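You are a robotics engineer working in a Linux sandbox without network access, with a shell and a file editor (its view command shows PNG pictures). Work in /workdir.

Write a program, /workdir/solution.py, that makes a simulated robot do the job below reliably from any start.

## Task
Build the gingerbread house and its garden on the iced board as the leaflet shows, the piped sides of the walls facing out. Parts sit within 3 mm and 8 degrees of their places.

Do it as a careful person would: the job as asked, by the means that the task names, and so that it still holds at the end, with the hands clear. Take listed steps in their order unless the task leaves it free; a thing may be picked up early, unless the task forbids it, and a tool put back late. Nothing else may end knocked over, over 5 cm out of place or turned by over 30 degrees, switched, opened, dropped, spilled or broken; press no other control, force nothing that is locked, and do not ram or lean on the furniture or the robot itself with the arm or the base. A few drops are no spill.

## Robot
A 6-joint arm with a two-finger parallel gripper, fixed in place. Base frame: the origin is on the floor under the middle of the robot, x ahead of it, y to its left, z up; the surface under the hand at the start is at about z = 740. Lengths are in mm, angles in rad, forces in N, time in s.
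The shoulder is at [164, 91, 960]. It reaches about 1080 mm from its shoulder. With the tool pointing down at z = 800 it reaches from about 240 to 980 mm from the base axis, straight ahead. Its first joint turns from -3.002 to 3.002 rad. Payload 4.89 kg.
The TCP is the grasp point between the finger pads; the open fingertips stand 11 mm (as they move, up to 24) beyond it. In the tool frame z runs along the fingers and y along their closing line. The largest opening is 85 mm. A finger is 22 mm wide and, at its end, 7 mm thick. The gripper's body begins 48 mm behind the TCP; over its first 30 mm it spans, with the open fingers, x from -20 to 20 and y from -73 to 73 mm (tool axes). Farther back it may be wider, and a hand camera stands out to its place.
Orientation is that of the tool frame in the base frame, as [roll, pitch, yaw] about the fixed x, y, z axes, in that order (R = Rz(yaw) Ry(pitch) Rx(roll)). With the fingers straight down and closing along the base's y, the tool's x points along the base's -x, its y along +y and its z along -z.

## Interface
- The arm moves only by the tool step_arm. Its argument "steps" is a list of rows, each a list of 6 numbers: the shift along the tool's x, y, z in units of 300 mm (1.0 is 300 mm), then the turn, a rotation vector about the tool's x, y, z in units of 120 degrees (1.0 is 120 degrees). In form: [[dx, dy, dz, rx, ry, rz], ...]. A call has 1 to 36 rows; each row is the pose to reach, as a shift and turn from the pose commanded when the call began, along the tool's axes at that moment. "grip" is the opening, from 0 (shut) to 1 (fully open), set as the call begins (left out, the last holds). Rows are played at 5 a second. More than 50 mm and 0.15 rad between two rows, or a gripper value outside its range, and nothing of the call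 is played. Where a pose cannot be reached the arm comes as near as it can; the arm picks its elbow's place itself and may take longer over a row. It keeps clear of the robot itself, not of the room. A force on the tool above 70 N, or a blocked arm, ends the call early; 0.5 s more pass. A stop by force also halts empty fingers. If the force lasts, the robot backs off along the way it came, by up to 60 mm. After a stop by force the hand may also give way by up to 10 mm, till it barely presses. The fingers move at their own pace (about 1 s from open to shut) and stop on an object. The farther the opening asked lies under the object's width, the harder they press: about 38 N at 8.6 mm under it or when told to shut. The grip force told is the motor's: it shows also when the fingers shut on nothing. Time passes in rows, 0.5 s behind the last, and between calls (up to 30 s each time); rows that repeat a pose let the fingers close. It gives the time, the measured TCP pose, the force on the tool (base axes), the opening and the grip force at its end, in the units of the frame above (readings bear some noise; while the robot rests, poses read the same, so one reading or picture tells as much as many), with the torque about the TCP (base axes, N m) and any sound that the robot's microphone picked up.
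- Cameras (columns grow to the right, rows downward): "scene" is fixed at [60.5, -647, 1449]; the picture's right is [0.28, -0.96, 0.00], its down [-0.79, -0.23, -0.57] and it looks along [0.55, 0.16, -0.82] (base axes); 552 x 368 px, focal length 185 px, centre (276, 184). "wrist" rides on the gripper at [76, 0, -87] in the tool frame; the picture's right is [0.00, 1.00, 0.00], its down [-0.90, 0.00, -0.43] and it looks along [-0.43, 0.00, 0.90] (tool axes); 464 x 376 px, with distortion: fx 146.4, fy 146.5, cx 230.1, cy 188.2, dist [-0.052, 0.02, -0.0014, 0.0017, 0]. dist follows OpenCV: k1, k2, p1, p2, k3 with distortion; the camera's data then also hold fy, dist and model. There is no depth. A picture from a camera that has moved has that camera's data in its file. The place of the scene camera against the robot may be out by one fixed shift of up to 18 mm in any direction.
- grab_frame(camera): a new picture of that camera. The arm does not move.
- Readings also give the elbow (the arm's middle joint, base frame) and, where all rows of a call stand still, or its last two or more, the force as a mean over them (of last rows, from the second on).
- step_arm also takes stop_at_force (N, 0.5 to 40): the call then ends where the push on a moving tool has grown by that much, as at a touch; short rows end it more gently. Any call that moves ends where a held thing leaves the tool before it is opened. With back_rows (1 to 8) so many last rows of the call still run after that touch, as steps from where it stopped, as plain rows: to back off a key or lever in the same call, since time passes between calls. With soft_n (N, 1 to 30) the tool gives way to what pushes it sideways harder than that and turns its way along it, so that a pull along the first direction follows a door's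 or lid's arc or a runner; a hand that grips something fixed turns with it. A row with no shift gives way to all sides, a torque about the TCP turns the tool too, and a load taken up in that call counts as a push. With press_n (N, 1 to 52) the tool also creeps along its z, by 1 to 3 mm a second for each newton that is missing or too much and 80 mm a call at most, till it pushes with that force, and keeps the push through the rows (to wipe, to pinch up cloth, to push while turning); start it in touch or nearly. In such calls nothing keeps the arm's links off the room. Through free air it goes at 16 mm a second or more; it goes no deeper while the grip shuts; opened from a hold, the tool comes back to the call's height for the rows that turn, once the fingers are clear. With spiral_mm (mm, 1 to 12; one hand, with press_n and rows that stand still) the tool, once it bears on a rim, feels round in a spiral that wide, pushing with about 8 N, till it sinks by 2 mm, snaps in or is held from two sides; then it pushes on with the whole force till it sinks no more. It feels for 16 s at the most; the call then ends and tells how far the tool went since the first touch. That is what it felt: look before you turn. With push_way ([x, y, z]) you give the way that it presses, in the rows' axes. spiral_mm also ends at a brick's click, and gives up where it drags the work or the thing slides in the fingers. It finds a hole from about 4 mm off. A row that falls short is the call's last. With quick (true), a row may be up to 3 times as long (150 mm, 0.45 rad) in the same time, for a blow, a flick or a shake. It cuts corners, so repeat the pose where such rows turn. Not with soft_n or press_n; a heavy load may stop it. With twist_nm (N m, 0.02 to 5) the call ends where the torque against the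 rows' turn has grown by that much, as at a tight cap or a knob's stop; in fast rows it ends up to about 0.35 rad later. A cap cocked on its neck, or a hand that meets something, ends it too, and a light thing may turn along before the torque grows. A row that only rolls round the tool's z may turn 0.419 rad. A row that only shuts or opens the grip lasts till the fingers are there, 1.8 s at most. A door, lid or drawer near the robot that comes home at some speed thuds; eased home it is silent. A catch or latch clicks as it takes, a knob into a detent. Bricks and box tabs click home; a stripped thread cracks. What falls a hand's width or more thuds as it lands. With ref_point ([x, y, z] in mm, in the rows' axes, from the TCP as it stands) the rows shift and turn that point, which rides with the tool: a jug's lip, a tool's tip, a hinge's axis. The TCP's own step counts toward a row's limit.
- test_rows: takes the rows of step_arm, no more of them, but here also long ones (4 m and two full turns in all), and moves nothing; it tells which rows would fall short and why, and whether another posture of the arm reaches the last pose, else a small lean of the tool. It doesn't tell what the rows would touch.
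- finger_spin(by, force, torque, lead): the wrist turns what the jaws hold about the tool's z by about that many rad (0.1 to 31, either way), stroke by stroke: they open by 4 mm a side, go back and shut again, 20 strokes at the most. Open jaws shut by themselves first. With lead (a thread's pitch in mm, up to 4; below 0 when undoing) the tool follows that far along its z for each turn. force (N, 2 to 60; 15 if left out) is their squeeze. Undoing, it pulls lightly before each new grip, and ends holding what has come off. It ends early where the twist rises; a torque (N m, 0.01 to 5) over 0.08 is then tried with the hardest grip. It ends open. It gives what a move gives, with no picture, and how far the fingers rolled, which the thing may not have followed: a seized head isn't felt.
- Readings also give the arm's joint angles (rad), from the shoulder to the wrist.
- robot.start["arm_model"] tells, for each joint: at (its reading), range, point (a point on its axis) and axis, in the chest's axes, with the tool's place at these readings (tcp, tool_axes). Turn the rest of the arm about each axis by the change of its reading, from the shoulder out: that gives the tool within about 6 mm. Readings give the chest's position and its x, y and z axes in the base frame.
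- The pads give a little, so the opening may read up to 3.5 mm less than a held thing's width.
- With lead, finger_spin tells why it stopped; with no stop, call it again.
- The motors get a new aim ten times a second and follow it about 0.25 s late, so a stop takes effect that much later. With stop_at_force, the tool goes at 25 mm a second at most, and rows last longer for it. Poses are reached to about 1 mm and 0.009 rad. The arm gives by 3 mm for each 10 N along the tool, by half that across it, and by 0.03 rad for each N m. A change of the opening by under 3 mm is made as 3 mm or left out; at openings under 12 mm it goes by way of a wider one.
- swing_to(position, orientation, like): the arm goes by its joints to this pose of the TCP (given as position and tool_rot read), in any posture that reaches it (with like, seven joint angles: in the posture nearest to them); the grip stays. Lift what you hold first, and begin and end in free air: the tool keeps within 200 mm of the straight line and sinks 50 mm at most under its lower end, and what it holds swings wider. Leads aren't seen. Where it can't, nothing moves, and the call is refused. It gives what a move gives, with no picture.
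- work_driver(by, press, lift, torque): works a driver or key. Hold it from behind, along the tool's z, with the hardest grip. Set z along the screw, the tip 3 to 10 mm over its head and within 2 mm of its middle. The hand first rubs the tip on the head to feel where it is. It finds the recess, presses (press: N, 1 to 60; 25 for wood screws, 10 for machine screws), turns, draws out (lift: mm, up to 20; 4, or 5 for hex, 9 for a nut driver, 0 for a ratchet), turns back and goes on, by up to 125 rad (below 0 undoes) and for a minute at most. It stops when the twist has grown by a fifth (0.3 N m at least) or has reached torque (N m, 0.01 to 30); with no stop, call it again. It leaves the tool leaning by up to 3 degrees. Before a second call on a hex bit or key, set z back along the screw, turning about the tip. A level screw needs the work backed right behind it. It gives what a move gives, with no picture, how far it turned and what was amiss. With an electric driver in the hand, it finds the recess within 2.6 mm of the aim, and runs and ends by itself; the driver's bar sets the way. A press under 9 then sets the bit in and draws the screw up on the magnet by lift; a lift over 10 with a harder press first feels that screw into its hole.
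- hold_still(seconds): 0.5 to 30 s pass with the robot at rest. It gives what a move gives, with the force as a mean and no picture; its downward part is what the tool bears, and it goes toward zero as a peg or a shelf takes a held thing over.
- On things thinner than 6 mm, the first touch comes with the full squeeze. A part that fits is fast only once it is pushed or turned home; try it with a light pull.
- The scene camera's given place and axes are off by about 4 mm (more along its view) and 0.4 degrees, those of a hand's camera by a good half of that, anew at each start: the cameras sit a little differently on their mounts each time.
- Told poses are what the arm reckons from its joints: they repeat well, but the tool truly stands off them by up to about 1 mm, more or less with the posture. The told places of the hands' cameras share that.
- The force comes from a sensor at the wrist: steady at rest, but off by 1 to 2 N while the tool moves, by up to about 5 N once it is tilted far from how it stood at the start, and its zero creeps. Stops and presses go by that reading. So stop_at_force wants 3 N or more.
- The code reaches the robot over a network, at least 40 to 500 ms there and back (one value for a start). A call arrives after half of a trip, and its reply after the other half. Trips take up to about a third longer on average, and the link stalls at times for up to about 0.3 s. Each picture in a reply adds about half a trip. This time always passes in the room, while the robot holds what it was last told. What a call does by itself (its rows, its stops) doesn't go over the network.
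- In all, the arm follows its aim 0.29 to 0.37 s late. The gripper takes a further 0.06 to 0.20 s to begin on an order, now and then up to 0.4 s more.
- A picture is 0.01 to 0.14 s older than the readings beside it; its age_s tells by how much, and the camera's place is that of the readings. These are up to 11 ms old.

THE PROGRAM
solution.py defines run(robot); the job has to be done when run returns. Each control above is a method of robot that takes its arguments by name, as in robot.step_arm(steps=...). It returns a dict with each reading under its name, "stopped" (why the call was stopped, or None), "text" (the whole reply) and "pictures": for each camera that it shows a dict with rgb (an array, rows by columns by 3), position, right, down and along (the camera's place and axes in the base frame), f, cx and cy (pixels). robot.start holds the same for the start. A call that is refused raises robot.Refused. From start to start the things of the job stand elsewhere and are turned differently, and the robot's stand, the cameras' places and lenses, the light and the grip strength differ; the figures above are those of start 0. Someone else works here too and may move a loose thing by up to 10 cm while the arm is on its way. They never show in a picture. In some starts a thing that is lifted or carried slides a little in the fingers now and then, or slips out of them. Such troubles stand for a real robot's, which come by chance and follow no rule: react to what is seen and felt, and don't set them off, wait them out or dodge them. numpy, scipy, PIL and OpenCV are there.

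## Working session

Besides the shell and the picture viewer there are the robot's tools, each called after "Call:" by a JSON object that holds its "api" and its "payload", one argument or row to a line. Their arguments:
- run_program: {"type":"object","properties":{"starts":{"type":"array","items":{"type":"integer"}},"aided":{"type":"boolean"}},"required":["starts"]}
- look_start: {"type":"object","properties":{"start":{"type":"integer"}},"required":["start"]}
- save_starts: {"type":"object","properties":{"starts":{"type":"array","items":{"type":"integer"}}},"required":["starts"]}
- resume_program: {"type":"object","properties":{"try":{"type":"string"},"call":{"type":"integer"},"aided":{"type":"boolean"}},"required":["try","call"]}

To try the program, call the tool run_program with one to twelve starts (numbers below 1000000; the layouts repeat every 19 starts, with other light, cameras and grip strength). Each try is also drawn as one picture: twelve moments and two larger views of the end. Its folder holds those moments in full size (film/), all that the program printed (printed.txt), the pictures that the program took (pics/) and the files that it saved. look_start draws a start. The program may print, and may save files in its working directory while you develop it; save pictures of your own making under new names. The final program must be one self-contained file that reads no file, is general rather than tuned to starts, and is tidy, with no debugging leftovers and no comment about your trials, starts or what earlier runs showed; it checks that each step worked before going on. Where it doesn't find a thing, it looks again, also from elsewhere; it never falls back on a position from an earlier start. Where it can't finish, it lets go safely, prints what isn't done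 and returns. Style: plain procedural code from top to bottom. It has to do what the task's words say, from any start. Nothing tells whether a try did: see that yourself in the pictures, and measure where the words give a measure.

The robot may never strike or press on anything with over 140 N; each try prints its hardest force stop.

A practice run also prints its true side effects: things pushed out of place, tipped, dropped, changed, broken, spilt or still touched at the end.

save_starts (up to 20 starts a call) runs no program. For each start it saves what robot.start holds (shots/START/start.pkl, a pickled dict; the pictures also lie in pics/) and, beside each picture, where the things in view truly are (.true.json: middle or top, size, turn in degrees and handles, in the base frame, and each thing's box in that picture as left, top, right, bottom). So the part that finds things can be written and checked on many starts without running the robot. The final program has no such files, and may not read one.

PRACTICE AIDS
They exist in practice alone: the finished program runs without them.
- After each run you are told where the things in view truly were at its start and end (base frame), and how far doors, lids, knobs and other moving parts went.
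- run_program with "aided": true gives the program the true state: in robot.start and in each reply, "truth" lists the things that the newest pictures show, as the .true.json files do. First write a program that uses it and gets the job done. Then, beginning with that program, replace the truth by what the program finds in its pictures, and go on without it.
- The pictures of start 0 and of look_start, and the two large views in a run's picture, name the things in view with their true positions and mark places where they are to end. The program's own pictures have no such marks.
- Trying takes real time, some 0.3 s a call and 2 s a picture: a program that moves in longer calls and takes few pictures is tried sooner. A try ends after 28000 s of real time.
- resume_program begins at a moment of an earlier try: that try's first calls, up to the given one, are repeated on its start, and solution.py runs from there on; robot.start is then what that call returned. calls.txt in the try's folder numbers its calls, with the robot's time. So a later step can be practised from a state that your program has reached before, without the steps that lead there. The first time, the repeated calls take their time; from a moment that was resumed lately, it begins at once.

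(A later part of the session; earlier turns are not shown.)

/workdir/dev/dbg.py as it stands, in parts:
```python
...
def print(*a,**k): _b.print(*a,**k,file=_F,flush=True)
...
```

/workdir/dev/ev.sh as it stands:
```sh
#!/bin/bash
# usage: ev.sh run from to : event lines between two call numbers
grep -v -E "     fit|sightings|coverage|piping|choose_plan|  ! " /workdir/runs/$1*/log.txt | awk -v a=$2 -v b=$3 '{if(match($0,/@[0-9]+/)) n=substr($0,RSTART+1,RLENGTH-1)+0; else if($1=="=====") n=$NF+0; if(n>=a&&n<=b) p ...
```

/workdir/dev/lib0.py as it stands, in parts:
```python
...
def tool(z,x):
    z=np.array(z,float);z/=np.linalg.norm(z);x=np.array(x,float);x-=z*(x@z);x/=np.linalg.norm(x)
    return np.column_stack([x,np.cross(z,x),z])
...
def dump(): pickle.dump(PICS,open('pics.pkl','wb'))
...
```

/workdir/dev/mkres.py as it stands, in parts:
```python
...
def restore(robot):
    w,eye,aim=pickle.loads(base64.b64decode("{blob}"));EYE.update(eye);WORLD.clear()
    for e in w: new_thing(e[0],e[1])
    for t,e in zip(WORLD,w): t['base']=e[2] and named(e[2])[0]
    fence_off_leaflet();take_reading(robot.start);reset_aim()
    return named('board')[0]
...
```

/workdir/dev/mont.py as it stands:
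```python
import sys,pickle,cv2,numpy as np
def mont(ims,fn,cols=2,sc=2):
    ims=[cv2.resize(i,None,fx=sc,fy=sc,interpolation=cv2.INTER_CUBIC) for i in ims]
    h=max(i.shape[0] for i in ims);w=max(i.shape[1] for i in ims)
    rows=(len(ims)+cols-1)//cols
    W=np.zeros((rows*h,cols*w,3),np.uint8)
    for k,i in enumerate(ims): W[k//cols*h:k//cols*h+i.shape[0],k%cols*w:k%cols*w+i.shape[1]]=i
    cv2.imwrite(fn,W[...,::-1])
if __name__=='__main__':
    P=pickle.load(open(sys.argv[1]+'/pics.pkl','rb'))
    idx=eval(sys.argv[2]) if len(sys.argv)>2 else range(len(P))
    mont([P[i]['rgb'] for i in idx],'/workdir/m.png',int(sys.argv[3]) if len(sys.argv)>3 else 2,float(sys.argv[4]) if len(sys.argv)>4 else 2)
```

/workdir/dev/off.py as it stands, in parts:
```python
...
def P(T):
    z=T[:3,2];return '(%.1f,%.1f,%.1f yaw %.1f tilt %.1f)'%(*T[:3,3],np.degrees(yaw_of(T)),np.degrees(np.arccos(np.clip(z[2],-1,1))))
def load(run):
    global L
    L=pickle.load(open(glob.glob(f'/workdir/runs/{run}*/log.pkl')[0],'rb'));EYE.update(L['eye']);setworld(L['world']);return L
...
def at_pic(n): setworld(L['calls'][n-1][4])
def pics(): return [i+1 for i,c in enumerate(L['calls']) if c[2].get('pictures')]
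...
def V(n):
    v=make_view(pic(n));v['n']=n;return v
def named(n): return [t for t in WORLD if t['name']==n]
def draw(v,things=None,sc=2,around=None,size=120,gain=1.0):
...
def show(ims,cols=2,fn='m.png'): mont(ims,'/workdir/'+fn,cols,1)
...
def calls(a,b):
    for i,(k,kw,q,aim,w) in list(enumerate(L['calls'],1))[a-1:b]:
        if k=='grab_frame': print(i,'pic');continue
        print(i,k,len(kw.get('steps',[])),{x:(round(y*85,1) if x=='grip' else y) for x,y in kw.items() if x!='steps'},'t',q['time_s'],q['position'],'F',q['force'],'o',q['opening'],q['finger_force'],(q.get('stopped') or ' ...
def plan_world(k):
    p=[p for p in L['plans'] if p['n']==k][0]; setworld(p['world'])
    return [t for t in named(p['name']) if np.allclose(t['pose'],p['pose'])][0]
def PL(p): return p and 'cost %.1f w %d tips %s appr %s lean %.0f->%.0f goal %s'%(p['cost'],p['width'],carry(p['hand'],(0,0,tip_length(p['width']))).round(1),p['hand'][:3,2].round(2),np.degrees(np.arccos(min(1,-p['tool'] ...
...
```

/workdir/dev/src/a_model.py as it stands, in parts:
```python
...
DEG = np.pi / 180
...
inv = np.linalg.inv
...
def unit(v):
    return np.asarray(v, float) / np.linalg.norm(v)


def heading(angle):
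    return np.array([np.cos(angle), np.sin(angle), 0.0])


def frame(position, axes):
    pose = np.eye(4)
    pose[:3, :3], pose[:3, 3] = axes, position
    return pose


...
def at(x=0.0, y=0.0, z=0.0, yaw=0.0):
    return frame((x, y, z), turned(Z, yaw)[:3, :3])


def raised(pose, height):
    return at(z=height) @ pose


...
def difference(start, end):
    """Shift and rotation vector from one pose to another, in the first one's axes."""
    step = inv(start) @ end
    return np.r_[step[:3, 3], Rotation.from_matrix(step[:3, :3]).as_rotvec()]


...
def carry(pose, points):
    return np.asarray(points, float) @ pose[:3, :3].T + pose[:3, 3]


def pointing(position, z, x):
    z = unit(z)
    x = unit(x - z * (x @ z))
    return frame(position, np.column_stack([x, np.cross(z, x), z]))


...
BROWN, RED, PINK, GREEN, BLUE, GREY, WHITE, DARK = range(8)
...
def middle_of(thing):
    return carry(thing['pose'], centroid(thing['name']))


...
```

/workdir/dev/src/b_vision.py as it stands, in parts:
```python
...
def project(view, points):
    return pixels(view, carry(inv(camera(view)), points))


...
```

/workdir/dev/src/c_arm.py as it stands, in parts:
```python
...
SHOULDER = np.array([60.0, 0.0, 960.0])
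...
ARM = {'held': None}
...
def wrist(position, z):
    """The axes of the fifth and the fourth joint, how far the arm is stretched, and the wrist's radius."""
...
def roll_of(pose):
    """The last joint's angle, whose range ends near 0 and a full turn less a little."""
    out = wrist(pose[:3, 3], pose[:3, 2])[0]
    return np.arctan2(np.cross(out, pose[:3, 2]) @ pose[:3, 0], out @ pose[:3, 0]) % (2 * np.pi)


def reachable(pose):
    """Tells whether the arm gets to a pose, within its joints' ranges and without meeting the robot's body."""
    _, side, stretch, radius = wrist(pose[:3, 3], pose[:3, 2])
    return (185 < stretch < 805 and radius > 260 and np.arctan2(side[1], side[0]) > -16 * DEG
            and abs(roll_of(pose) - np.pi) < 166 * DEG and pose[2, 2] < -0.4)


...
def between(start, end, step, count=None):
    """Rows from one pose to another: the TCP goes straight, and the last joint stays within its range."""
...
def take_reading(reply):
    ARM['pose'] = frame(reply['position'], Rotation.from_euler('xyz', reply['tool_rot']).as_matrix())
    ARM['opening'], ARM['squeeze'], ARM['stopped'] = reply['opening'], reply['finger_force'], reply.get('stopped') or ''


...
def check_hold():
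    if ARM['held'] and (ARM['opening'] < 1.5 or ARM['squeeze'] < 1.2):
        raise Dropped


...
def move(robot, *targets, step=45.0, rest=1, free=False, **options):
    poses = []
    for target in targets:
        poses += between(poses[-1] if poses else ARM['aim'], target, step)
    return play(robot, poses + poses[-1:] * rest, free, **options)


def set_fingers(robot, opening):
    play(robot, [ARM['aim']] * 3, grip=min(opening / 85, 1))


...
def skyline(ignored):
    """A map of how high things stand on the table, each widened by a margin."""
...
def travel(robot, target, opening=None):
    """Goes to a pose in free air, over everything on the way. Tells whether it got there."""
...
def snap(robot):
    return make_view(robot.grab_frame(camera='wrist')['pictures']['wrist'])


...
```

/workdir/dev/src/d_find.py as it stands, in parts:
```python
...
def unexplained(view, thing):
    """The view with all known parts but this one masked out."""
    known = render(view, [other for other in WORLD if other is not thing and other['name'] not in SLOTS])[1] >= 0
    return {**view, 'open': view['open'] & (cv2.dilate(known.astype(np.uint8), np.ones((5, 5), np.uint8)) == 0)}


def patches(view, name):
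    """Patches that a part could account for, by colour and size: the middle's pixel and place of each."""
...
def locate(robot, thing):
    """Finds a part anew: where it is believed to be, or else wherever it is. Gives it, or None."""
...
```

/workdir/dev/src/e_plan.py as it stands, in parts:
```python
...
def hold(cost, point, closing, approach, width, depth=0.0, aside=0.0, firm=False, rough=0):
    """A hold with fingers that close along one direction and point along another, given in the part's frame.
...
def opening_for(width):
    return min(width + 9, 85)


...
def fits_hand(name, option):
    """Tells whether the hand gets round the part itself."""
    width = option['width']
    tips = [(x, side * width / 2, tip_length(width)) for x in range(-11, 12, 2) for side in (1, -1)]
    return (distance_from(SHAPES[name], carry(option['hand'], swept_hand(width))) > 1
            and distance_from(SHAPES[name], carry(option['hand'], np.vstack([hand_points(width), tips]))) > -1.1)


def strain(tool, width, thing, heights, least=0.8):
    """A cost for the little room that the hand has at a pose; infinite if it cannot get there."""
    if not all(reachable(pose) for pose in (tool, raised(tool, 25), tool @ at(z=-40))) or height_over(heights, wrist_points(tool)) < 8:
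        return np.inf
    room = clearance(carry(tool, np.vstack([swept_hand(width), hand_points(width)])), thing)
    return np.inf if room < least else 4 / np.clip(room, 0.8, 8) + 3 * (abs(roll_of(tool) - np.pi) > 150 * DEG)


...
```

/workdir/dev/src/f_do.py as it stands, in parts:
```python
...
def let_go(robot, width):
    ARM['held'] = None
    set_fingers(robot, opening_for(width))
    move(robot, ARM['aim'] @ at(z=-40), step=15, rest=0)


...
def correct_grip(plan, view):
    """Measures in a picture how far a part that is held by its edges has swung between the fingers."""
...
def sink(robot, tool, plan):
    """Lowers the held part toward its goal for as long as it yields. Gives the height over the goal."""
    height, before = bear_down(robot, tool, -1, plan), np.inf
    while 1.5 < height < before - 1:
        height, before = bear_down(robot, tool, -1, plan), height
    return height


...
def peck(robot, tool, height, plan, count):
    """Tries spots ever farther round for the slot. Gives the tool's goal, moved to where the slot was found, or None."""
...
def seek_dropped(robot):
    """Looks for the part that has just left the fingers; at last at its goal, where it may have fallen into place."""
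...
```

Call:
{"api": "run_program", "payload": {
  "starts": [266,271],
  "aided": true
}}

```text
start 266: the program ran to its end; ended at 2422 s after 892 calls; force stops 0; side effects: gh gable1 on the floor; picture: runs/037_start266/film.png
truly, at the start (base frame, mm): iced board middle [433.0, -540.0, 750.0], turned -135.0 degrees; biscuit door middle [557.0, -359.0, 769.0], turned -135.0 degrees; ridge biscuit middle [94.0, -732.0, 762.0], turned -135.0 degrees; biscuit chimney middle [513.0, -218.0, 771.0], turned -63.0 degrees; iced snowman middle [239.0, -656.0, 775.0], turned -135.0 degrees; biscuit wall middle [706.0, -289.0, 777.0], turned -135.0 degrees; doorway gable middle [745.0, -335.0, 789.0], turned -135.0 degrees; roof biscuit middle [620.0, -137.0, 764.0], turned -4.0 degrees; forked tree half middle [649.0, -430.0, 779.0], turned -135.0 degrees; pointed tree half middle [607.0, -388.0, 784.0], turned -135.0 degrees; gingerbread man middle [603.0, -313.0, 778.0], turned -135.0 degrees; biscuit fence middle [674.0, -243.0, 763.0], turned -135.0 degrees; pink lollipop middle [445.0, -310.0, 746.0], turned -118.0 degrees; biscuit wall middle [169.0, -805.0, 777.0], turned -135.0 degrees; window gable middle [215.0, -844.0, 789.0], turned -135.0 degrees; roof biscuit middle [49.0, -653.0, 764.0], turned 24.0 degrees
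truly, at the end (base frame, mm): iced board middle [433.0, -540.0, 750.0], turned -135.0 degrees; biscuit door middle [268.0, -706.0, 769.0], turned -135.0 degrees; ridge biscuit middle [94.0, -732.0, 762.0], turned -135.0 degrees; biscuit chimney middle [500.0, -178.0, 751.0], turned -40.0 degrees; iced snowman middle [388.0, -564.0, 762.0], turned 129.0 degrees; biscuit wall middle [706.0, -289.0, 777.0], turned -135.0 degrees; doorway gable middle [745.0, -335.0, 789.0], turned -135.0 degrees; roof biscuit middle [620.0, -137.0, 764.0], turned -4.0 degrees; forked tree half middle [649.0, -430.0, 779.0], turned -135.0 degrees; pointed tree half middle [607.0, -388.0, 784.0], turned -135.0 degrees; gingerbread man middle [603.0, -313.0, 778.0], turned -135.0 degrees; biscuit fence middle [674.0, -243.0, 763.0], turned -135.0 degrees; pink lollipop middle [445.0, -310.0, 746.0], turned -118.0 degrees; biscuit wall middle [169.0, -805.0, 777.0], turned -135.0 degrees; window gable middle [314.0, 107.0, 2.0], turned -16.0 degrees; roof biscuit middle [49.0, -653.0, 764.0], turned 24.0 degrees
t-man miss-man det-man miss-man det-man miss-man det-man OK-man DROP-snow seek-snow NOPLAN-snow drag-snow-NONE seek-snow det-snow miss-snow det-snow miss-snow seek-snow det-snow miss-snow det-snow miss-snow det-snow miss-snow det-snow miss-snow NOPLAN-snow drag-snow-NONE det-snow miss-snow FAIL-snow | Not in place: wall, wall, window gable, doorway gable, door, roof, roof, ridge, chimney, forked tree
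calls 892 real 3623 cpu 719

start 271: the program ran to its end; ended at 700 s after 274 calls; force stops 0; side effects: none; picture: runs/037_start271/film.png
truly, at the start (base frame, mm): iced board middle [551.0, -604.0, 750.0], turned -135.0 degrees; biscuit door middle [628.0, -359.0, 769.0], turned -135.0 degrees; ridge biscuit middle [156.0, -742.0, 762.0], turned -135.0 degrees; biscuit chimney middle [540.0, -241.0, 771.0], turned -22.0 degrees; biscuit wall middle [776.0, -288.0, 777.0], turned -135.0 degrees; doorway gable middle [815.0, -334.0, 789.0], turned -135.0 degrees; roof biscuit middle [666.0, -144.0, 764.0], turned -99.0 degrees; forked tree half middle [720.0, -430.0, 779.0], turned -135.0 degrees; pointed tree half middle [677.0, -387.0, 784.0], turned -135.0 degrees; gingerbread man middle [674.0, -313.0, 778.0], turned -135.0 degrees; biscuit fence middle [745.0, -243.0, 763.0], turned -135.0 degrees; biscuit wall middle [230.0, -817.0, 777.0], turned -135.0 degrees; window gable middle [276.0, -856.0, 789.0], turned -135.0 degrees; roof biscuit middle [69.0, -712.0, 764.0], turned 148.0 degrees; forked tree half middle [371.0, -760.0, 779.0], turned -135.0 degrees; pointed tree half middle [329.0, -718.0, 784.0], turned -135.0 degrees
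truly, at the end (base frame, mm): iced board middle [551.0, -604.0, 750.0], turned -135.0 degrees; ridge biscuit middle [130.0, -771.0, 762.0], turned -128.0 degrees; biscuit chimney middle [540.0, -241.0, 771.0], turned -22.0 degrees; iced snowman middle [265.0, -708.0, 757.0], turned 155.0 degrees; biscuit wall middle [776.0, -288.0, 777.0], turned -135.0 degrees; doorway gable middle [815.0, -334.0, 789.0], turned -135.0 degrees; roof biscuit middle [666.0, -144.0, 764.0], turned -99.0 degrees; forked tree half middle [720.0, -430.0, 779.0], turned -135.0 degrees; pointed tree half middle [677.0, -387.0, 784.0], turned -135.0 degrees; biscuit fence middle [745.0, -243.0, 763.0], turned -135.0 degrees; biscuit wall middle [212.0, -836.0, 777.0], turned -128.0 degrees; window gable middle [236.0, -675.0, 760.0], turned 41.0 degrees; roof biscuit middle [40.0, -749.0, 764.0], turned 155.0 degrees; forked tree half middle [346.0, -763.0, 779.0], turned -128.0 degrees; pointed tree half middle [299.0, -726.0, 784.0], turned -128.0 degrees; gingerbread man middle [224.0, -732.0, 778.0], turned -129.0 degrees
DROP-wind seek-wind det-wind DROP-wind seek-wind det-wind DROP-wind seek-wind det-wind rebase DROP-wind seek-wind det-wind DROP-wind seek-wind det-wind DROP-wind seek-wind det-wind DROP-wind seek-wind det-wind DROP-wind seek-wind det-wind DROP-wind seek-wind det-wind DROP-wind seek-wind FAIL-wind | Not in place: wall, wall, window gable, doorway gable, door, roof, roof, ridge, chimney, forked tree
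calls 274 real 809 cpu 169
```

```bash
cd /workdir && tail -1 runs/037_start266/log.txt | cut -c1-1500; dev/ev.sh 037_start266 40 175 130
```

```text
EVENTS DROP-wind seek-wind NOPLAN-wind drag-wind det-wind DROP-wind seek-wind-NONE OK-wind DROP-poin seek-poin det-poin det-poin det-poin det-poin miss-poin det-poin miss-poin det-poin det-poin OK-poin DROP-fork seek-fork OK-fork DROP-door seek-door det-door det-door OK-door DROP-man seek-man det-man det-man miss-man det-man miss-man det-man miss-man det-man miss-man det-man miss-man det-man OK-man DROP-snow seek-snow NOPLAN-snow drag-snow-NONE seek-snow det-snow miss-snow det-snow miss-snow seek-snow det-snow miss-snow det-snow miss-snow det-snow miss-snow det-snow miss-snow NOPLAN-snow drag-snow-NONE det-snow miss-snow FAIL-snow
 examine@47: chimney (513,-217,772 -62/0.3) None
===== window gable 47
 take@55: 3.9 force 36 
 DROP-wind (405,-551,851 -27/140)
 examine@72: window gable (423,-512,761 -25/89) None
 seek@72: seek-wind
 choose_drag@72: (406,-546,789 140/180) [-152 126 0. ] 
 drag@77: drag-wind 
 examine@85: window gable (422,-511,763 -25/90) None
 plan@85 cost 13 w 54 tool (355,-507,781 146/180) goal (531,-180,757 -45/90) []
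 take@89: 51 force 5.3 
 DROP-wind (468,-150,879 126/166)
 examine@106: window gable None None
 examine@118: window gable None None
 examine@130: window gable None None
 examine@146: window gable None None
 examine@163: window gable None None 
 seek@168: seek-wind-NONE
```

```bash
cd /workdir && dev/ev.sh 037_start271 40 290 110 | grep -E "plan|take|DROP" | head -16; python - <<'E'
exec(open('dev/off.py').read())
load('037_start271'); calls(75,84)
E
dev/ev.sh 037_start266 175 900 120 | grep -v "sink\|seek@" | sed 's/tool ([^)]*) //' | head -90
```

```text
 take@52: 4.1 force 38 
 DROP-wind (547,-572,850 -4.3/139)
 plan@68 cost 11 w 54 tool (610,-572,781 -12/180) goal (271,-603,757 44/90) []
 take@72: 52 force 5.5 
 DROP-wind (268,-618,917 63/179)
 plan@89 cost 11 w 54 tool (348,-548,761 -159/180) goal (271,-603,757 44/90) []
 take@93: 52 force 5.6 
 DROP-wind (268,-618,917 168/179)
 plan@110 cost 17 w 54 tool (373,-641,781 -18/145) goal (247,-883,794 44/74) [10]
 take@114: 51 force 5.2 
 DROP-wind (356,-591,824 8.8/106)
 plan@133 cost 11 w 54 tool (248,-544,761 160/180) goal (168,-573,757 51/90) []
 take@137: 51 force 5.4 
 DROP-wind (228,-540,823 68/179)
 plan@152 cost 10 w 54 tool (242,-633,777 93/170) goal (227,-620,757 -128/90) []
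 take@156: 51 force 5.6 
75 pic
76 step_arm 14 {} t 224.0 [268.5, -618.4, 917.6] F [0.6, -0.4, -0.3] o 50.0 0.1 stopped in row 7: the held thing left the tool; th
77 step_arm 3 {'grip': 59.0} t 225.5 [268.2, -618.0, 957.6] F [0.3, -0.2, -0.7] o 58.8 0.1 
78 step_arm 12 {} t 228.8 [330.1, -690.0, 943.4] F [0.1, -0.3, -0.1] o 58.8 0.1 
79 pic
80 step_arm 5 {} t 231.0 [251.6, -766.9, 943.1] F [0.6, -0.9, -0.5] o 58.8 0.0 
81 pic
82 step_arm 8 {} t 235.8 [302.6, -660.7, 848.1] F [0.5, -0.7, -0.1] o 58.8 0.0 
83 pic
84 step_arm 10 {} t 239.0 [380.8, -583.8, 838.3] F [0.2, -0.7, -0.2] o 58.8 0.1 
 examine@176: window gable None None
===== pointed tree 176
 take@184: 3.9 force 36 
 DROP-poin (400,-524,842 82/139)
 examine@200: pointed tree (421,-526,763 -98/90) None
 plan@200 cost 10 w 35 goal (161,-585,757 135/90) []
 take@204: 34 force 9.7 
 examine@219: pointed tree (161,-587,757 -45/90) None
 plan@219 cost 11 w 35 goal (214,-845,744 -134/0.0) [10]
 take@223: 34 force 8.9 
 peck@277: ok [ 0.65 -2.87] 
 examine@299: pointed tree (163,-586,757 -46/90) None
 plan@299 cost 11 w 35 goal (215,-845,744 -134/0.0) [10]
 take@303: 34 force 8.1 
 peck@349: ok [ 1.87 -1.86] 
 examine@361: pointed tree (211,-838,757 -135/90) None
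 plan@361 cost 10 w 35 goal (161,-585,757 -44/90) []
 take@368: miss-poin 
 examine@377: pointed tree (212,-839,757 -134/90) None
 plan@377 cost 10 w 35 goal (161,-585,757 -44/90) []
 take@385: miss-poin 
 examine@394: pointed tree (211,-839,757 -134/90) None
 plan@394 cost 10 w 35 goal (161,-585,757 -44/90) []
 take@398: 34 force 9.2 
 examine@415: pointed tree (159,-586,757 -45/90) None
 plan@415 cost 13 w 35 goal (213,-844,744 -135/0.0) [10]
 take@419: 34 force 9.5 
 examine@434: pointed tree (215,-842,744 -134/0.8) grey rack
===== forked tree 434
 take@442: 3.9 force 36 
 DROP-fork (316,-735,900 -139/177)
 examine@457: forked tree (310,-748,744 44/0.1) grey rack
===== door 457
 take@465: 4.8 force 37 
 DROP-door (416,-495,824 2.1/139)
 examine@482: door (410,-522,763 -16/90) None
 plan@482 cost 10 w 24 goal (165,-581,757 135/90) []
 take@486: 23 force 11 
 examine@505: door (164,-582,757 134/90) None
 plan@505 cost 12 w 24 goal (266,-706,744 45/0.0) [10]
 take@509: 23 force 11 
 peck@517: ok [-0.63 0.57] 
 examine@528: door (267,-705,744 45/1.1) grey rack
===== man 528
 take@536: 4.4 force 36 
 DROP-man (413,-506,833 7.8/140)
 examine@553: man (445,-550,763 -35/90) None
 plan@553 cost 11 w 42 goal (375,-480,763 44/90) []
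 take@557: 40 force 5.3 
 examine@572: man (374,-481,763 44/90) None
 plan@572 cost 14 w 42 goal (193,-702,744 45/0.0) [10]
 take@577: miss-man 
 examine@585: man (374,-481,763 44/90) None
 plan@585 cost 14 w 42 goal (193,-702,744 45/0.0) [10]
 take@590: miss-man 
 examine@598: man (375,-480,763 44/90) None
 plan@598 cost 14 w 42 goal (193,-702,744 45/0.0) [10]
 take@603: miss-man 
 examine@612: man (374,-481,763 44/90) None
 plan@612 cost 14 w 42 goal (193,-702,744 45/0.0) [10]
 take@618: miss-man 
 examine@627: man (374,-481,763 44/90) None
 plan@627 cost 14 w 42 goal (193,-702,744 45/0.0) [10]
 take@633: miss-man 
 examine@641: man (375,-480,763 44/90) None
 plan@641 cost 15 w 42 goal (557,-359,744 -135/0.0) [10]
 take@645: 40 force 4.8 
 examine@663: man (557,-358,744 44/0.0) blue rack
===== snowman 663
 take@671: 4.4 force 36 
 DROP-snow (402,-574,830 -27/140)
 examine@687: snowman None None
 examine@695: snowman None None
 examine@707: snowman (308,-690,744 31/87) None
 drag@707: drag-snow-NONE 
 examine@715: snowman None None
 examine@728: snowman (237,-617,764 -43/112) None
 plan@728 cost 8.2 w 6 goal (192,-702,807 -134/180) [10]
 take@734: miss-snow 
 examine@742: snowman (280,-658,760 66/83) None
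 plan@742 cost 12 w 6 goal (238,-656,744 45/0.0) [10]
 take@748: miss-snow 
 examine@756: snowman None None
 examine@769: snowman None None
 examine@778: snowman None None
 examine@790: snowman None None
 examine@798: snowman None None
 examine@810: snowman (602,-435,761 44/90) None
 plan@810 cost 12 w 63 goal (483,-269,757 -135/90) []
 take@817: miss-snow 
```

```bash
cd /workdir && python - <<'E'
exec(open('dev/off.py').read())
load('037_start266'); calls(573,577); t=plan_world(572); p=[p for p in L['plans'] if p['n']==572][0]['plan']; print(PL(p), p['tool'][:3,3]); calls(642,645); t=plan_world(641); p=[p for p in L['plans'] if p['n']==641][0]['plan']; print(PL(p))
ims=[]
for n in [x for x in pics() if 224<x<240 or 304<x<320][:4]:
    at_pic(n); t=[t for t in named('pointed tree') if not t['base']][0]; ims.append(draw(V(n),[t],3,middle_of(t),130))
for n in [x for x in pics() if 678<x<688][:4]:
    at_pic(n); ims.append(draw(V(n),named('snowman'),3,(388,-564,763),130))
show(ims,4)
E
grep -A12 "take@223" runs/037_start266/log.txt | cut -c1-150; grep -E "sink@(2[2-9]|3[0-5])" runs/037_start266/log.txt | tr '\n' ' '
```

```text
573 step_arm 21 {'grip': np.float64(51.0)} t 1335.6 [312.5, -418.0, 797.1] F [1.7, 1.0, -3.5] o 51.3 0.1 
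574 pic
575 step_arm 11 {'stop_at_force': 5} t 1337.8 [322.1, -427.6, 787.1] F [2.4, 1.1, -4.0] o 51.3 0.1 
576 step_arm 3 {'grip': np.float64(51.0)} t 1339.3 [322.1, -427.6, 787.2] F [2.4, 1.1, -4.2] o 51.3 0.0 
577 step_arm 3 {} t 1340.7 [299.9, -405.3, 811.5] F [2.6, 1.0, -4.6] o 51.3 0.1 
cost 14.3 w 42 tips [ 0.   4.3 39. ] appr [ 0.    0.62 -0.79] lean 52->38 goal (193.2,-702.5,744.0 yaw 45.1 tilt 0.0) [ 335.09 -440.69  772.49]
642 step_arm 18 {'grip': np.float64(51.0)} t 1508.5 [314.8, -420.0, 804.0] F [2.0, 0.8, -3.8] o 51.3 0.1 
643 pic
644 step_arm 11 {'stop_at_force': 5} t 1511.9 [334.3, -440.1, 775.8] F [2.4, 1.6, -3.3] o 51.3 0.0 
645 step_arm 3 {'grip': np.float64(38.2)} t 1513.7 [334.3, -440.0, 775.9] F [2.3, 2.0, -2.7] o 40.5 4.8 
cost 15.2 w 42 tips [ 0.   3.2 41.3] appr [ 0.    0.71 -0.71] lean 45->45 goal (557.6,-359.3,744.0 yaw -135.3 tilt 0.0)
  take@223: opening 34.5 force 8.9 
     fit pointed tree [226] share 0.57 d [-0.  -0.9 -0.5 -1.   0.1 -0.4] (216.4,-848.0,789.5 yaw -135.1 tilt 4.9)
     fit grey rack [226] share 0.65 d [-1.6 -0.6  0.   0.   0.   0.1] (168.5,-727.4,740.0 yaw -134.7 tilt 0.0)
     fit pointed tree [228] share 0.56 d [-0.2 -0.6 -0.6 -0.8  0.2  0. ] (215.8,-844.8,789.1 yaw -134.6 tilt 1.5)
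     fit grey rack [228] share 0.77 d [-0.7 -0.2  0.  -0.   0.  -0.1] (168.8,-726.8,740.0 yaw -134.8 tilt 0.0)
  sink@231: 8.1 xy [-0.2  0.2] 
  peck@277: ok [ 0.65 -2.87] 
  sink@279: 5.1 xy [ 1.1 -4.2] 
     fit pointed tree [284] share 0.61 d [-0.  -2.5 -0.3 -2.9  0.1 -0.7] (161.5,-587.1,803.5 yaw -45.2 tilt 92.9)
     fit grey rack [284] share 0.73 d [ 1.  1.  0.  0.  0. -0.] (168.8,-728.2,740.0 yaw -134.9 tilt 0.0)
     fit pointed tree [286] share 0.58 d [ 0.2 -1.1  0.6 -1.3 -0.2 -0.4] (162.2,-588.4,802.1 yaw -44.9 tilt 91.1)
     fit grey rack [286] share 0.71 d [ 0.1  0.2  0.   0.   0.  -0. ] (168.9,-728.5,740.0 yaw -134.9 tilt 0.0)
  sink@288: -1.1 xy [-0.5  0.6] 
  sink@231: 8.1 xy [-0.2  0.2]    sink@279: 5.1 xy [ 1.1 -4.2]    sink@288: -1.1 xy [-0.5  0.6]    sink@313: 7.6 xy [ 0.4 -0.5]    sink@351: 3.6 xy [ 1.9 -1.2]  
```

View /workdir/m.png

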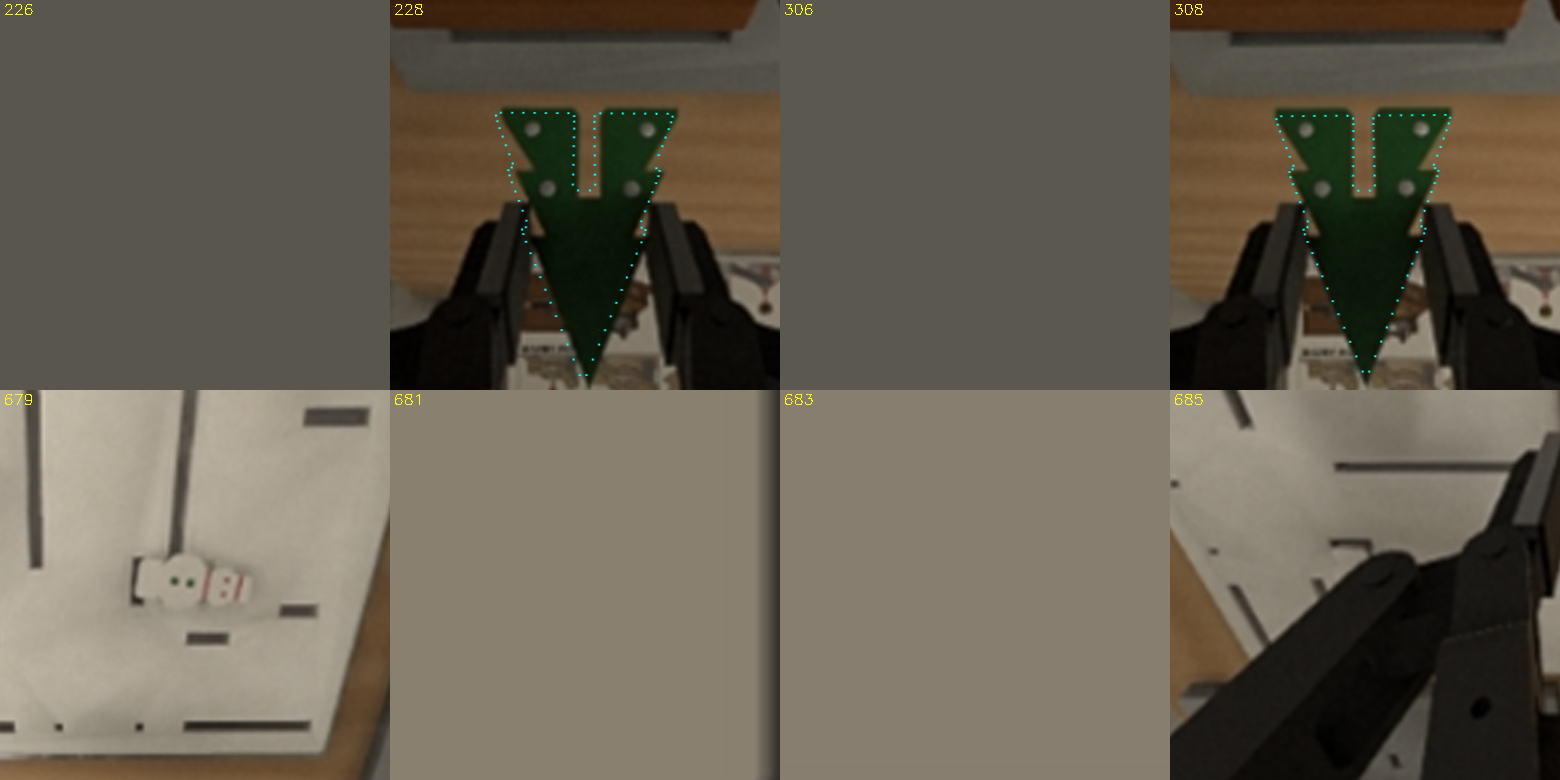

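```bash
cd /workdir && python - <<'E'
exec(open('dev/off.py').read())
load('037_start266'); print(L['calls'][574][2]['text'][:700]); q=L['calls'][574][2]; T=frame(q['position'],Rotation.from_euler('xyz',q['tool_rot']).as_matrix()); print(wrist(T[:3,3],T[:3,2]))
at_pic(679); vs=[V(n) for n in pics() if 674<n<680]; print([v['n'] for v in vs])
for v in vs:
    u=unexplained(v,None); print([(p.round().tolist(),q.round().tolist()) for p,q in patches(u,'snowman')])
    px=project(v,np.array([388,-564,766.])).round().astype(int); print(px, v['maps'][GREEN][px[1]-8:px[1]+8,px[0]-8:px[0]+8].max())
E
grep -E "sightings@(679|687|699|700)" runs/037_start266/log.txt | cut -c1-250
```

```text
time_s: 1337.8
position: [322.1, -427.6, 787.1]
tool_rot: [-3.142, 0.906, 2.349]
force: [2.4, 1.1, -4.0]
torque: [-0.41, -0.12, -0.19]
opening: 51.3
finger_force: 0.1
joint angles: [-1.59, 0.819, 0.0, 2.569, 4.115, 0.972, -0.564]
elbow: [61.0, -311.0, 1250.1]
out of reach, approached as far as the arm can: row 5 (row 5: the arm would meet the robot's body; short by 6.0 mm and 0.0 rad)
joints allow a turn about the tool's z of: [3.491, -2.443]
chest position: [0.1, 0.0, 960.0]
chest axes: [[1.0, 0.0, 0.0], [0.0, 1.0, 0.0], [0.0, 0.0, 1.0]]
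(array([-0.01, -0.75,  0.67]), array([ 1.  , -0.02,  0.  ]), np.float64(232.91982291721615), np.float64(318.97596670332246))
[677, 679]
[([25.0, 30.0], [641.0, -483.0, 762.0]), ([46.0, 54.0], [613.0, -476.0, 762.0]), ([447.0, 82.0], [177.0, -859.0, 762.0]), ([400.0, 80.0], [229.0, -811.0, 762.0]), ([59.0, 85.0], [588.0, -451.0, 762.0]), ([65.0, 99.0], [575.0, -438.0, 762.0]), ([73.0, 117.0], [557.0, -421.0, 762.0]), ([288.0, 207.0], [166.0, -564.0, 762.0]), ([382.0, 195.0], [55.0, -715.0, 762.0]), ([318.0, 207.0], [120.0, -608.0, 762.0]), ([456.0, 211.0], [-101.0, -811.0, 762.0]), ([91.0, 211.0], [460.0, -258.0, 762.0]), ([34.0, 213.0], [549.0, -166.0, 762.0]), ([197.0, 214.0], [291.0, -413.0, 762.0]), ([62.0, 226.0], [491.0, -169.0, 762.0]), ([157.0, 247.0], [300.0, -267.0, 762.0]), ([222.0, 272.0], [122.0, -312.0, 762.0]), ([91.0, 275.0], [375.0, -44.0, 762.0])]
[208 128] 0.003063057
[([74.0, 30.0], [672.0, -453.0, 762.0]), ([9.0, 161.0], [692.0, -188.0, 762.0]), ([340.0, 205.0], [171.0, -567.0, 762.0]), ([434.0, 194.0], [57.0, -713.0, 762.0]), ([370.0, 203.0], [129.0, -614.0, 762.0]), ([197.0, 212.0], [374.0, -341.0, 762.0]), ([86.0, 213.0], [544.0, -170.0, 762.0]), ([122.0, 212.0], [490.0, -226.0, 762.0]), ([265.0, 214.0], [263.0, -441.0, 762.0]), ([119.0, 225.0], [478.0, -190.0, 762.0]), ([109.0, 228.0], [490.0, -166.0, 762.0]), ([117.0, 226.0], [479.0, -184.0, 762.0]), ([175.0, 230.0], [378.0, -266.0, 762.0]), ([249.0, 250.0], [210.0, -345.0, 762.0]), ([318.0, 236.0], [126.0, -488.0, 762.0]), ([131.0, 248.0], [423.0, -143.0, 762.0]), ([158.0, 247.0], [378.0, -192.0, 762.0]), ([199.0, 270.0], [249.0, -198.0, 762.0]), ([90.0, 275.0], [452.0, 32.0, 762.0])]
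[275 128] 0.0
  sightings@679: snowman ['(644.8,-480.5,753.6 yaw 47.4 tilt 89.1)', '(585.2,-418.7,752.9 yaw 27.7 tilt 81.7)', '(566.5,-400.2,753.6 yaw -134.0 tilt 93.1)', '(596.3,-433.8,751.9 yaw 63.2 tilt 80.0)'] cpu 11
  sightings@687: snowman ['(550.8,-400.3,914.3 yaw 136.9 tilt 173.6)', '(647.4,-479.6,750.1 yaw 75.4 tilt 79.4)', '(598.1,-438.1,757.6 yaw -44.9 tilt 63.6)', '(634.9,-478.0,766.0 yaw -56.5 tilt 96.1)'] cpu 11
  sightings@699: snowman ['(291.1,-607.3,829.3 yaw -169.8 tilt 106.4)', '(234.8,-376.6,798.4 yaw 134.3 tilt 153.2)', '(278.5,-340.2,756.6 yaw -63.3 tilt 47.5)', '(359.7,-647.5,877.6 yaw 56.3 tilt 102.5)'] cpu 12
```

```bash
cd /workdir && python - <<'E'
exec(open('dev/off.py').read())
load('037_start266')
for n in (226,228,284,306,308,422,424):
    print(n,[{k:v for k,v in t.items() if k!='box'} for t in L['calls'][n-1][2].get('truth',[]) if 'pointed' in t['name'] and t['centre'][0]<400])
for f in L['fits']:
    if f['name']=='pointed tree' and len(f['views'])==1: print(f['views'],P(f['before']),P(f['pose']),carry(f['pose'],(0,0,40)).round(1))
calls(229,237)
ims=[]
for n in [x for x in pics() if 63<x<73][-2:]+[88]:
    at_pic(n); t=named('window gable')[0]; ims.append(draw(V(n),[t],3,middle_of(t),170))
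load('037_start271')
for n in (75,96):
    at_pic(n); ims.append(draw(V(n),[],2,None)[100:610,200:710])
show(ims[1:],4)
E
```

```text
226 []
228 []
284 []
306 []
308 []
422 []
424 []
[207] (161.7,-585.9,801.0 yaw 135.4 tilt 90.1) (161.5,-586.1,800.0 yaw 135.5 tilt 88.6) [ 189.5 -557.6  800.9]
[226] (216.9,-848.5,790.1 yaw -134.7 tilt 5.9) (216.4,-848.0,789.5 yaw -135.1 tilt 4.9) [ 213.9 -845.6  829.3]
[228] (216.1,-845.4,789.8 yaw -134.6 tilt 2.3) (215.8,-844.8,789.1 yaw -134.6 tilt 1.5) [ 214.9 -844.3  829.1]
[284] (161.8,-586.9,801.0 yaw -45.1 tilt 90.0) (161.5,-587.1,803.5 yaw -45.2 tilt 92.9) [ 189.9 -559.   801.5]
[286] (161.6,-588.7,801.0 yaw -45.0 tilt 89.8) (162.2,-588.4,802.1 yaw -44.9 tilt 91.1) [ 190.4 -560.1  801.3]
[306] (218.3,-848.4,790.2 yaw -135.2 tilt 6.1) (217.8,-848.1,789.3 yaw -135.1 tilt 5.3) [ 215.3 -845.4  829.1]
[308] (216.3,-846.1,789.7 yaw -135.0 tilt 4.0) (215.1,-845.4,788.8 yaw -135.3 tilt 2.5) [ 214.2 -844.   828.8]
[310] (216.3,-844.4,789.9 yaw -134.8 tilt 2.0) (215.3,-843.5,789.3 yaw -134.9 tilt 0.4) [ 215.1 -843.3  829.3]
[401] (161.8,-585.1,799.2 yaw -45.0 tilt 87.9) (162.8,-584.6,796.6 yaw -44.9 tilt 88.0) [ 191.  -556.3  798. ]
[403] (161.0,-586.3,798.1 yaw -44.9 tilt 86.2) (161.3,-586.1,799.8 yaw -44.9 tilt 89.9) [ 189.6 -557.7  799.8]
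[422] (212.3,-843.7,790.2 yaw -135.1 tilt 2.0) (213.1,-844.6,790.2 yaw -135.1 tilt 0.2) [ 213.1 -844.4  830.2]
229 step_arm 7 {'stop_at_force': 5} t 564.3 [208.5, -836.3, 824.9] F [0.6, 0.1, -2.0] o 34.5 8.4 
230 step_arm 18 {'stop_at_force': 4} t 567.6 [208.3, -836.6, 811.8] F [0.6, 0.2, -1.3] o 34.5 9.1 stopped in row 13: the force on the tool changed b
231 step_arm 9 {'stop_at_force': 4} t 569.1 [208.0, -836.2, 810.9] F [1.0, 0.6, -2.2] o 34.5 8.0 stopped in row 4: the force on the tool changed by
232 step_arm 2 {} t 570.4 [207.3, -835.5, 814.3] F [0.9, 0.3, -2.3] o 34.5 8.1 
233 step_arm 7 {'stop_at_force': 4} t 572.4 [207.5, -835.7, 811.1] F [0.5, 0.0, -1.9] o 34.5 8.8 stopped in row 6: the force on the tool changed by
234 step_arm 2 {} t 573.7 [208.2, -838.0, 813.5] F [0.7, 0.2, -2.2] o 34.5 8.3 
235 step_arm 7 {'stop_at_force': 4} t 575.6 [208.4, -837.8, 810.6] F [1.1, 0.2, -1.8] o 34.5 9.0 stopped in row 6: the force on the tool changed by
236 step_arm 2 {} t 576.8 [209.0, -835.5, 813.6] F [0.5, 0.6, -1.9] o 34.5 7.7 
237 step_arm 7 {'stop_at_force': 4} t 578.8 [209.1, -835.8, 810.5] F [1.1, -0.1, -1.6] o 34.5 8.6 stopped in row 6: the force on the tool changed byTraceback (most recent call last):
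  File "<stdin>", line 10, in <module>
  File "<string>", line 20, in at_pic
  File "<string>", line 13, in setworld
TypeError: 'NoneType' object is not iterable
```

View /workdir/m.png

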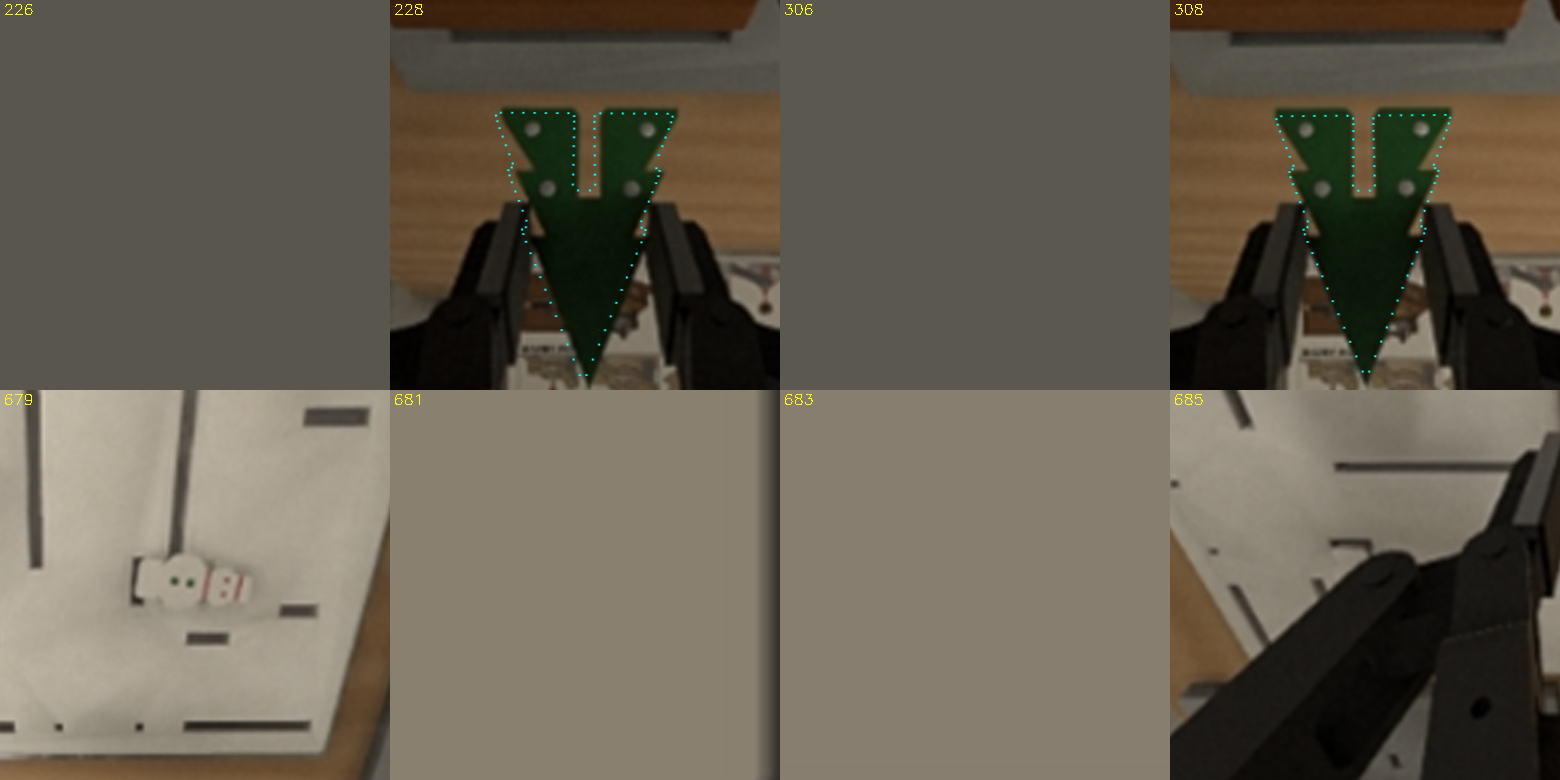

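```bash
cd /workdir && cat dev/mkres.py dev/x_drag.py
```

```text
"""usage: mkres.py RUN CALL extra.py : solution.py for a resume, with the world as it was at the first picture after CALL"""
import sys,glob,pickle,base64,numpy as np
L=pickle.load(open(glob.glob(f'/workdir/runs/{sys.argv[1]}*/log.pkl')[0],'rb'));n=int(sys.argv[2])
w=[c[4] for c in L['calls'][:n] if c[4]][-1]
blob=base64.b64encode(pickle.dumps((w,L['eye'],L['calls'][n][3]))).decode()
src=''.join(open(f).read() for f in sorted(glob.glob('/workdir/dev/src/[a-z]_*.py')))
src+=f'''
import pickle,base64
def named(n): return [t for t in WORLD if t['name']==n]
def restore(robot):
    w,eye,aim=pickle.loads(base64.b64decode("{blob}"));EYE.update(eye);WORLD.clear()
    for e in w: new_thing(e[0],e[1])
    for t,e in zip(WORLD,w): t['base']=e[2] and named(e[2])[0]
    fence_off_leaflet();take_reading(robot.start);reset_aim()
    return named('board')[0]
'''
src+=open(sys.argv[3]).read()
if len(sys.argv)>4: src+=open('/workdir/dev/dbg.py').read()
open('/workdir/solution.py','w').write(src)
def run(robot):
    board=restore(robot)
    t=min(named('lollipop'),key=lambda t:t['pose'][2,3])
    r=build(robot,board,'lollipop',at(-26,-100,51),[10],[t]);print('result',r is not None)
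```

```bash
cd /workdir && cat > dev/x_gab.py <<'E'
def run(robot):
    import pickle
    board=restore(robot); R=np.random.default_rng(0); out=[]
    home=pointing(SHOULDER+520*heading(-45*DEG)+Z*40,-Z,heading(135*DEG)); travel(robot,home)
    while len(out)<220:
        b=R.uniform(-85,-5)*DEG; lean=R.uniform(0,58)*DEG
        z=np.sin(lean)*heading(b+R.uniform(-70,70)*DEG)-np.cos(lean)*Z
        p=SHOULDER*(1,1,0)+heading(b)*R.uniform(380,600)+Z*R.uniform(765,830)
        T=pointing(p,z,heading(R.uniform(0,7)))
        if not reachable(T) or wrist(p,z)[2]>300: continue
        rows=[(difference(ARM['aim'],q)/([300]*3+[120*DEG]*3)).tolist() for q in between(ARM['aim'],raised(T,100),0,12)+between(raised(T,100),T,0,4)]
        out.append((T,robot.test_rows(steps=rows)['text']))
    pickle.dump(out,open('reach.pkl','wb'))
    t=named('window gable')[0]
    for a,b,aside,under in (((-2.6,0,0),(24,0,73.05),11,5.3),((18.2,0,0),(40,0,59.8),11,5.3),((52,0,0),(59.5,0,53),7,6.5),((-2.6,0,0),(24,0,73.05),11,7)):
        a,b=np.array(a,float),np.array(b,float); c=unit(b-a); w=np.linalg.norm(b-a); inward=Y*np.sign(-t['pose'][2,1])
        best=None
        for sx in (1,-1):
            m=np.array([sx,1,1]); cc=c*m
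            h=hold(0,(a+b)/2*m,cc,inward,w,1.8,-aside*np.sign(np.cross(cc,inward)[0]*sx),rough=1)
            for H in (h['hand'],h['hand']*(-1,-1,1,1)):
                s=strain(t['pose']@H,w,t,skyline(t))+abs(roll_of(t['pose']@H)-np.pi)
                if best is None or s<best[0]: best=(s,{**h,'hand':H,'tool':t['pose']@H,'goal':t['pose']})
        plan=best[1]; print('HOLD',a,b,best[0],fits_hand(t['name'],plan)); tool=plan['tool']
        travel(robot,tool@at(z=-40),opening_for(w)); move(robot,tool,step=5,rest=2,free=True,stop_at_force=5)
        set_fingers(robot,w-under); st=lambda s:print('HOLD',s,ARM['opening'],ARM['squeeze']); st('grip %.1f'%w)
        ARM['grip']=inv(tool)@t['pose']; ARM['held']=t; ARM['goal']=t['pose']; t0=t['pose']
        try:
            move(robot,raised(tool,16),step=8,rest=0); move(robot,raised(tool,50)); st('up')
            move(robot,raised(tool,50)@at(yaw=1.2),at(40,0,0)@raised(tool,50),raised(tool,50)); st('turned')
            take_reading(robot.hold_still(seconds=20)); st('waited'); check_hold()
            v=snap(robot); t['pose']=ARM['pose']@ARM['grip']; p0=t['pose']; correct_grip(plan,v); print('HOLD swing',np.degrees(difference(p0,t['pose'])[3:]))
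            move(robot,raised(tool,20)); sink(robot,tool,plan); let_go(robot,w); t['pose']=t0; t=locate(robot,t)
        except Dropped:
            print('HOLD dropped'); seek_dropped(robot); t=named('window gable')[0]
E
python dev/mkres.py 037_start271 68 dev/x_gab.py dbg
```

```text
(no output)
```

Call:
{"api": "resume_program", "payload": {
  "try": "037_start271",
  "call": 68,
  "aided": true
}}

```text
start 271: the program ran to its end; ended at 499 s after 301 calls; force stops 0; side effects: none; picture: runs/038_start271/film.png
truly, at the start (base frame, mm): iced board middle [551.0, -604.0, 750.0], turned -135.0 degrees; biscuit door middle [628.0, -359.0, 769.0], turned -135.0 degrees; ridge biscuit middle [156.0, -742.0, 762.0], turned -135.0 degrees; biscuit chimney middle [540.0, -241.0, 771.0], turned -22.0 degrees; biscuit wall middle [776.0, -288.0, 777.0], turned -135.0 degrees; doorway gable middle [815.0, -334.0, 789.0], turned -135.0 degrees; roof biscuit middle [666.0, -144.0, 764.0], turned -99.0 degrees; forked tree half middle [720.0, -430.0, 779.0], turned -135.0 degrees; pointed tree half middle [677.0, -387.0, 784.0], turned -135.0 degrees; gingerbread man middle [674.0, -313.0, 778.0], turned -135.0 degrees; biscuit fence middle [745.0, -243.0, 763.0], turned -135.0 degrees; biscuit wall middle [230.0, -817.0, 777.0], turned -135.0 degrees; window gable middle [276.0, -856.0, 789.0], turned -135.0 degrees; roof biscuit middle [69.0, -712.0, 764.0], turned 148.0 degrees; forked tree half middle [371.0, -760.0, 779.0], turned -135.0 degrees; pointed tree half middle [329.0, -718.0, 784.0], turned -135.0 degrees
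truly, at the end (base frame, mm): iced board middle [551.0, -604.0, 750.0], turned -135.0 degrees; ridge biscuit middle [156.0, -742.0, 762.0], turned -135.0 degrees; iced snowman middle [301.0, -668.0, 775.0], turned -135.0 degrees; biscuit wall middle [776.0, -288.0, 777.0], turned -135.0 degrees; doorway gable middle [815.0, -334.0, 789.0], turned -135.0 degrees; roof biscuit middle [666.0, -144.0, 764.0], turned -99.0 degrees; biscuit fence middle [745.0, -243.0, 763.0], turned -135.0 degrees; biscuit wall middle [230.0, -817.0, 777.0], turned -135.0 degrees; window gable middle [545.0, -552.0, 762.0], turned 173.0 degrees; roof biscuit middle [69.0, -712.0, 764.0], turned 148.0 degrees; forked tree half middle [371.0, -760.0, 779.0], turned -135.0 degrees; pointed tree half middle [329.0, -718.0, 784.0], turned -135.0 degrees; gingerbread man middle [255.0, -714.0, 778.0], turned -135.0 degrees; biscuit fence middle [184.0, -785.0, 763.0], turned -135.0 degrees; pink lollipop middle [380.0, -404.0, 746.0], turned 132.0 degrees; grey biscuit rack middle [230.0, -739.0, 747.0], turned -135.0 degrees
 |   examine@301: window gable (539.9,-597.2,763.0 yaw -6.9 tilt 90.0) None cpu 9
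calls 301 real 523 cpu 39
```

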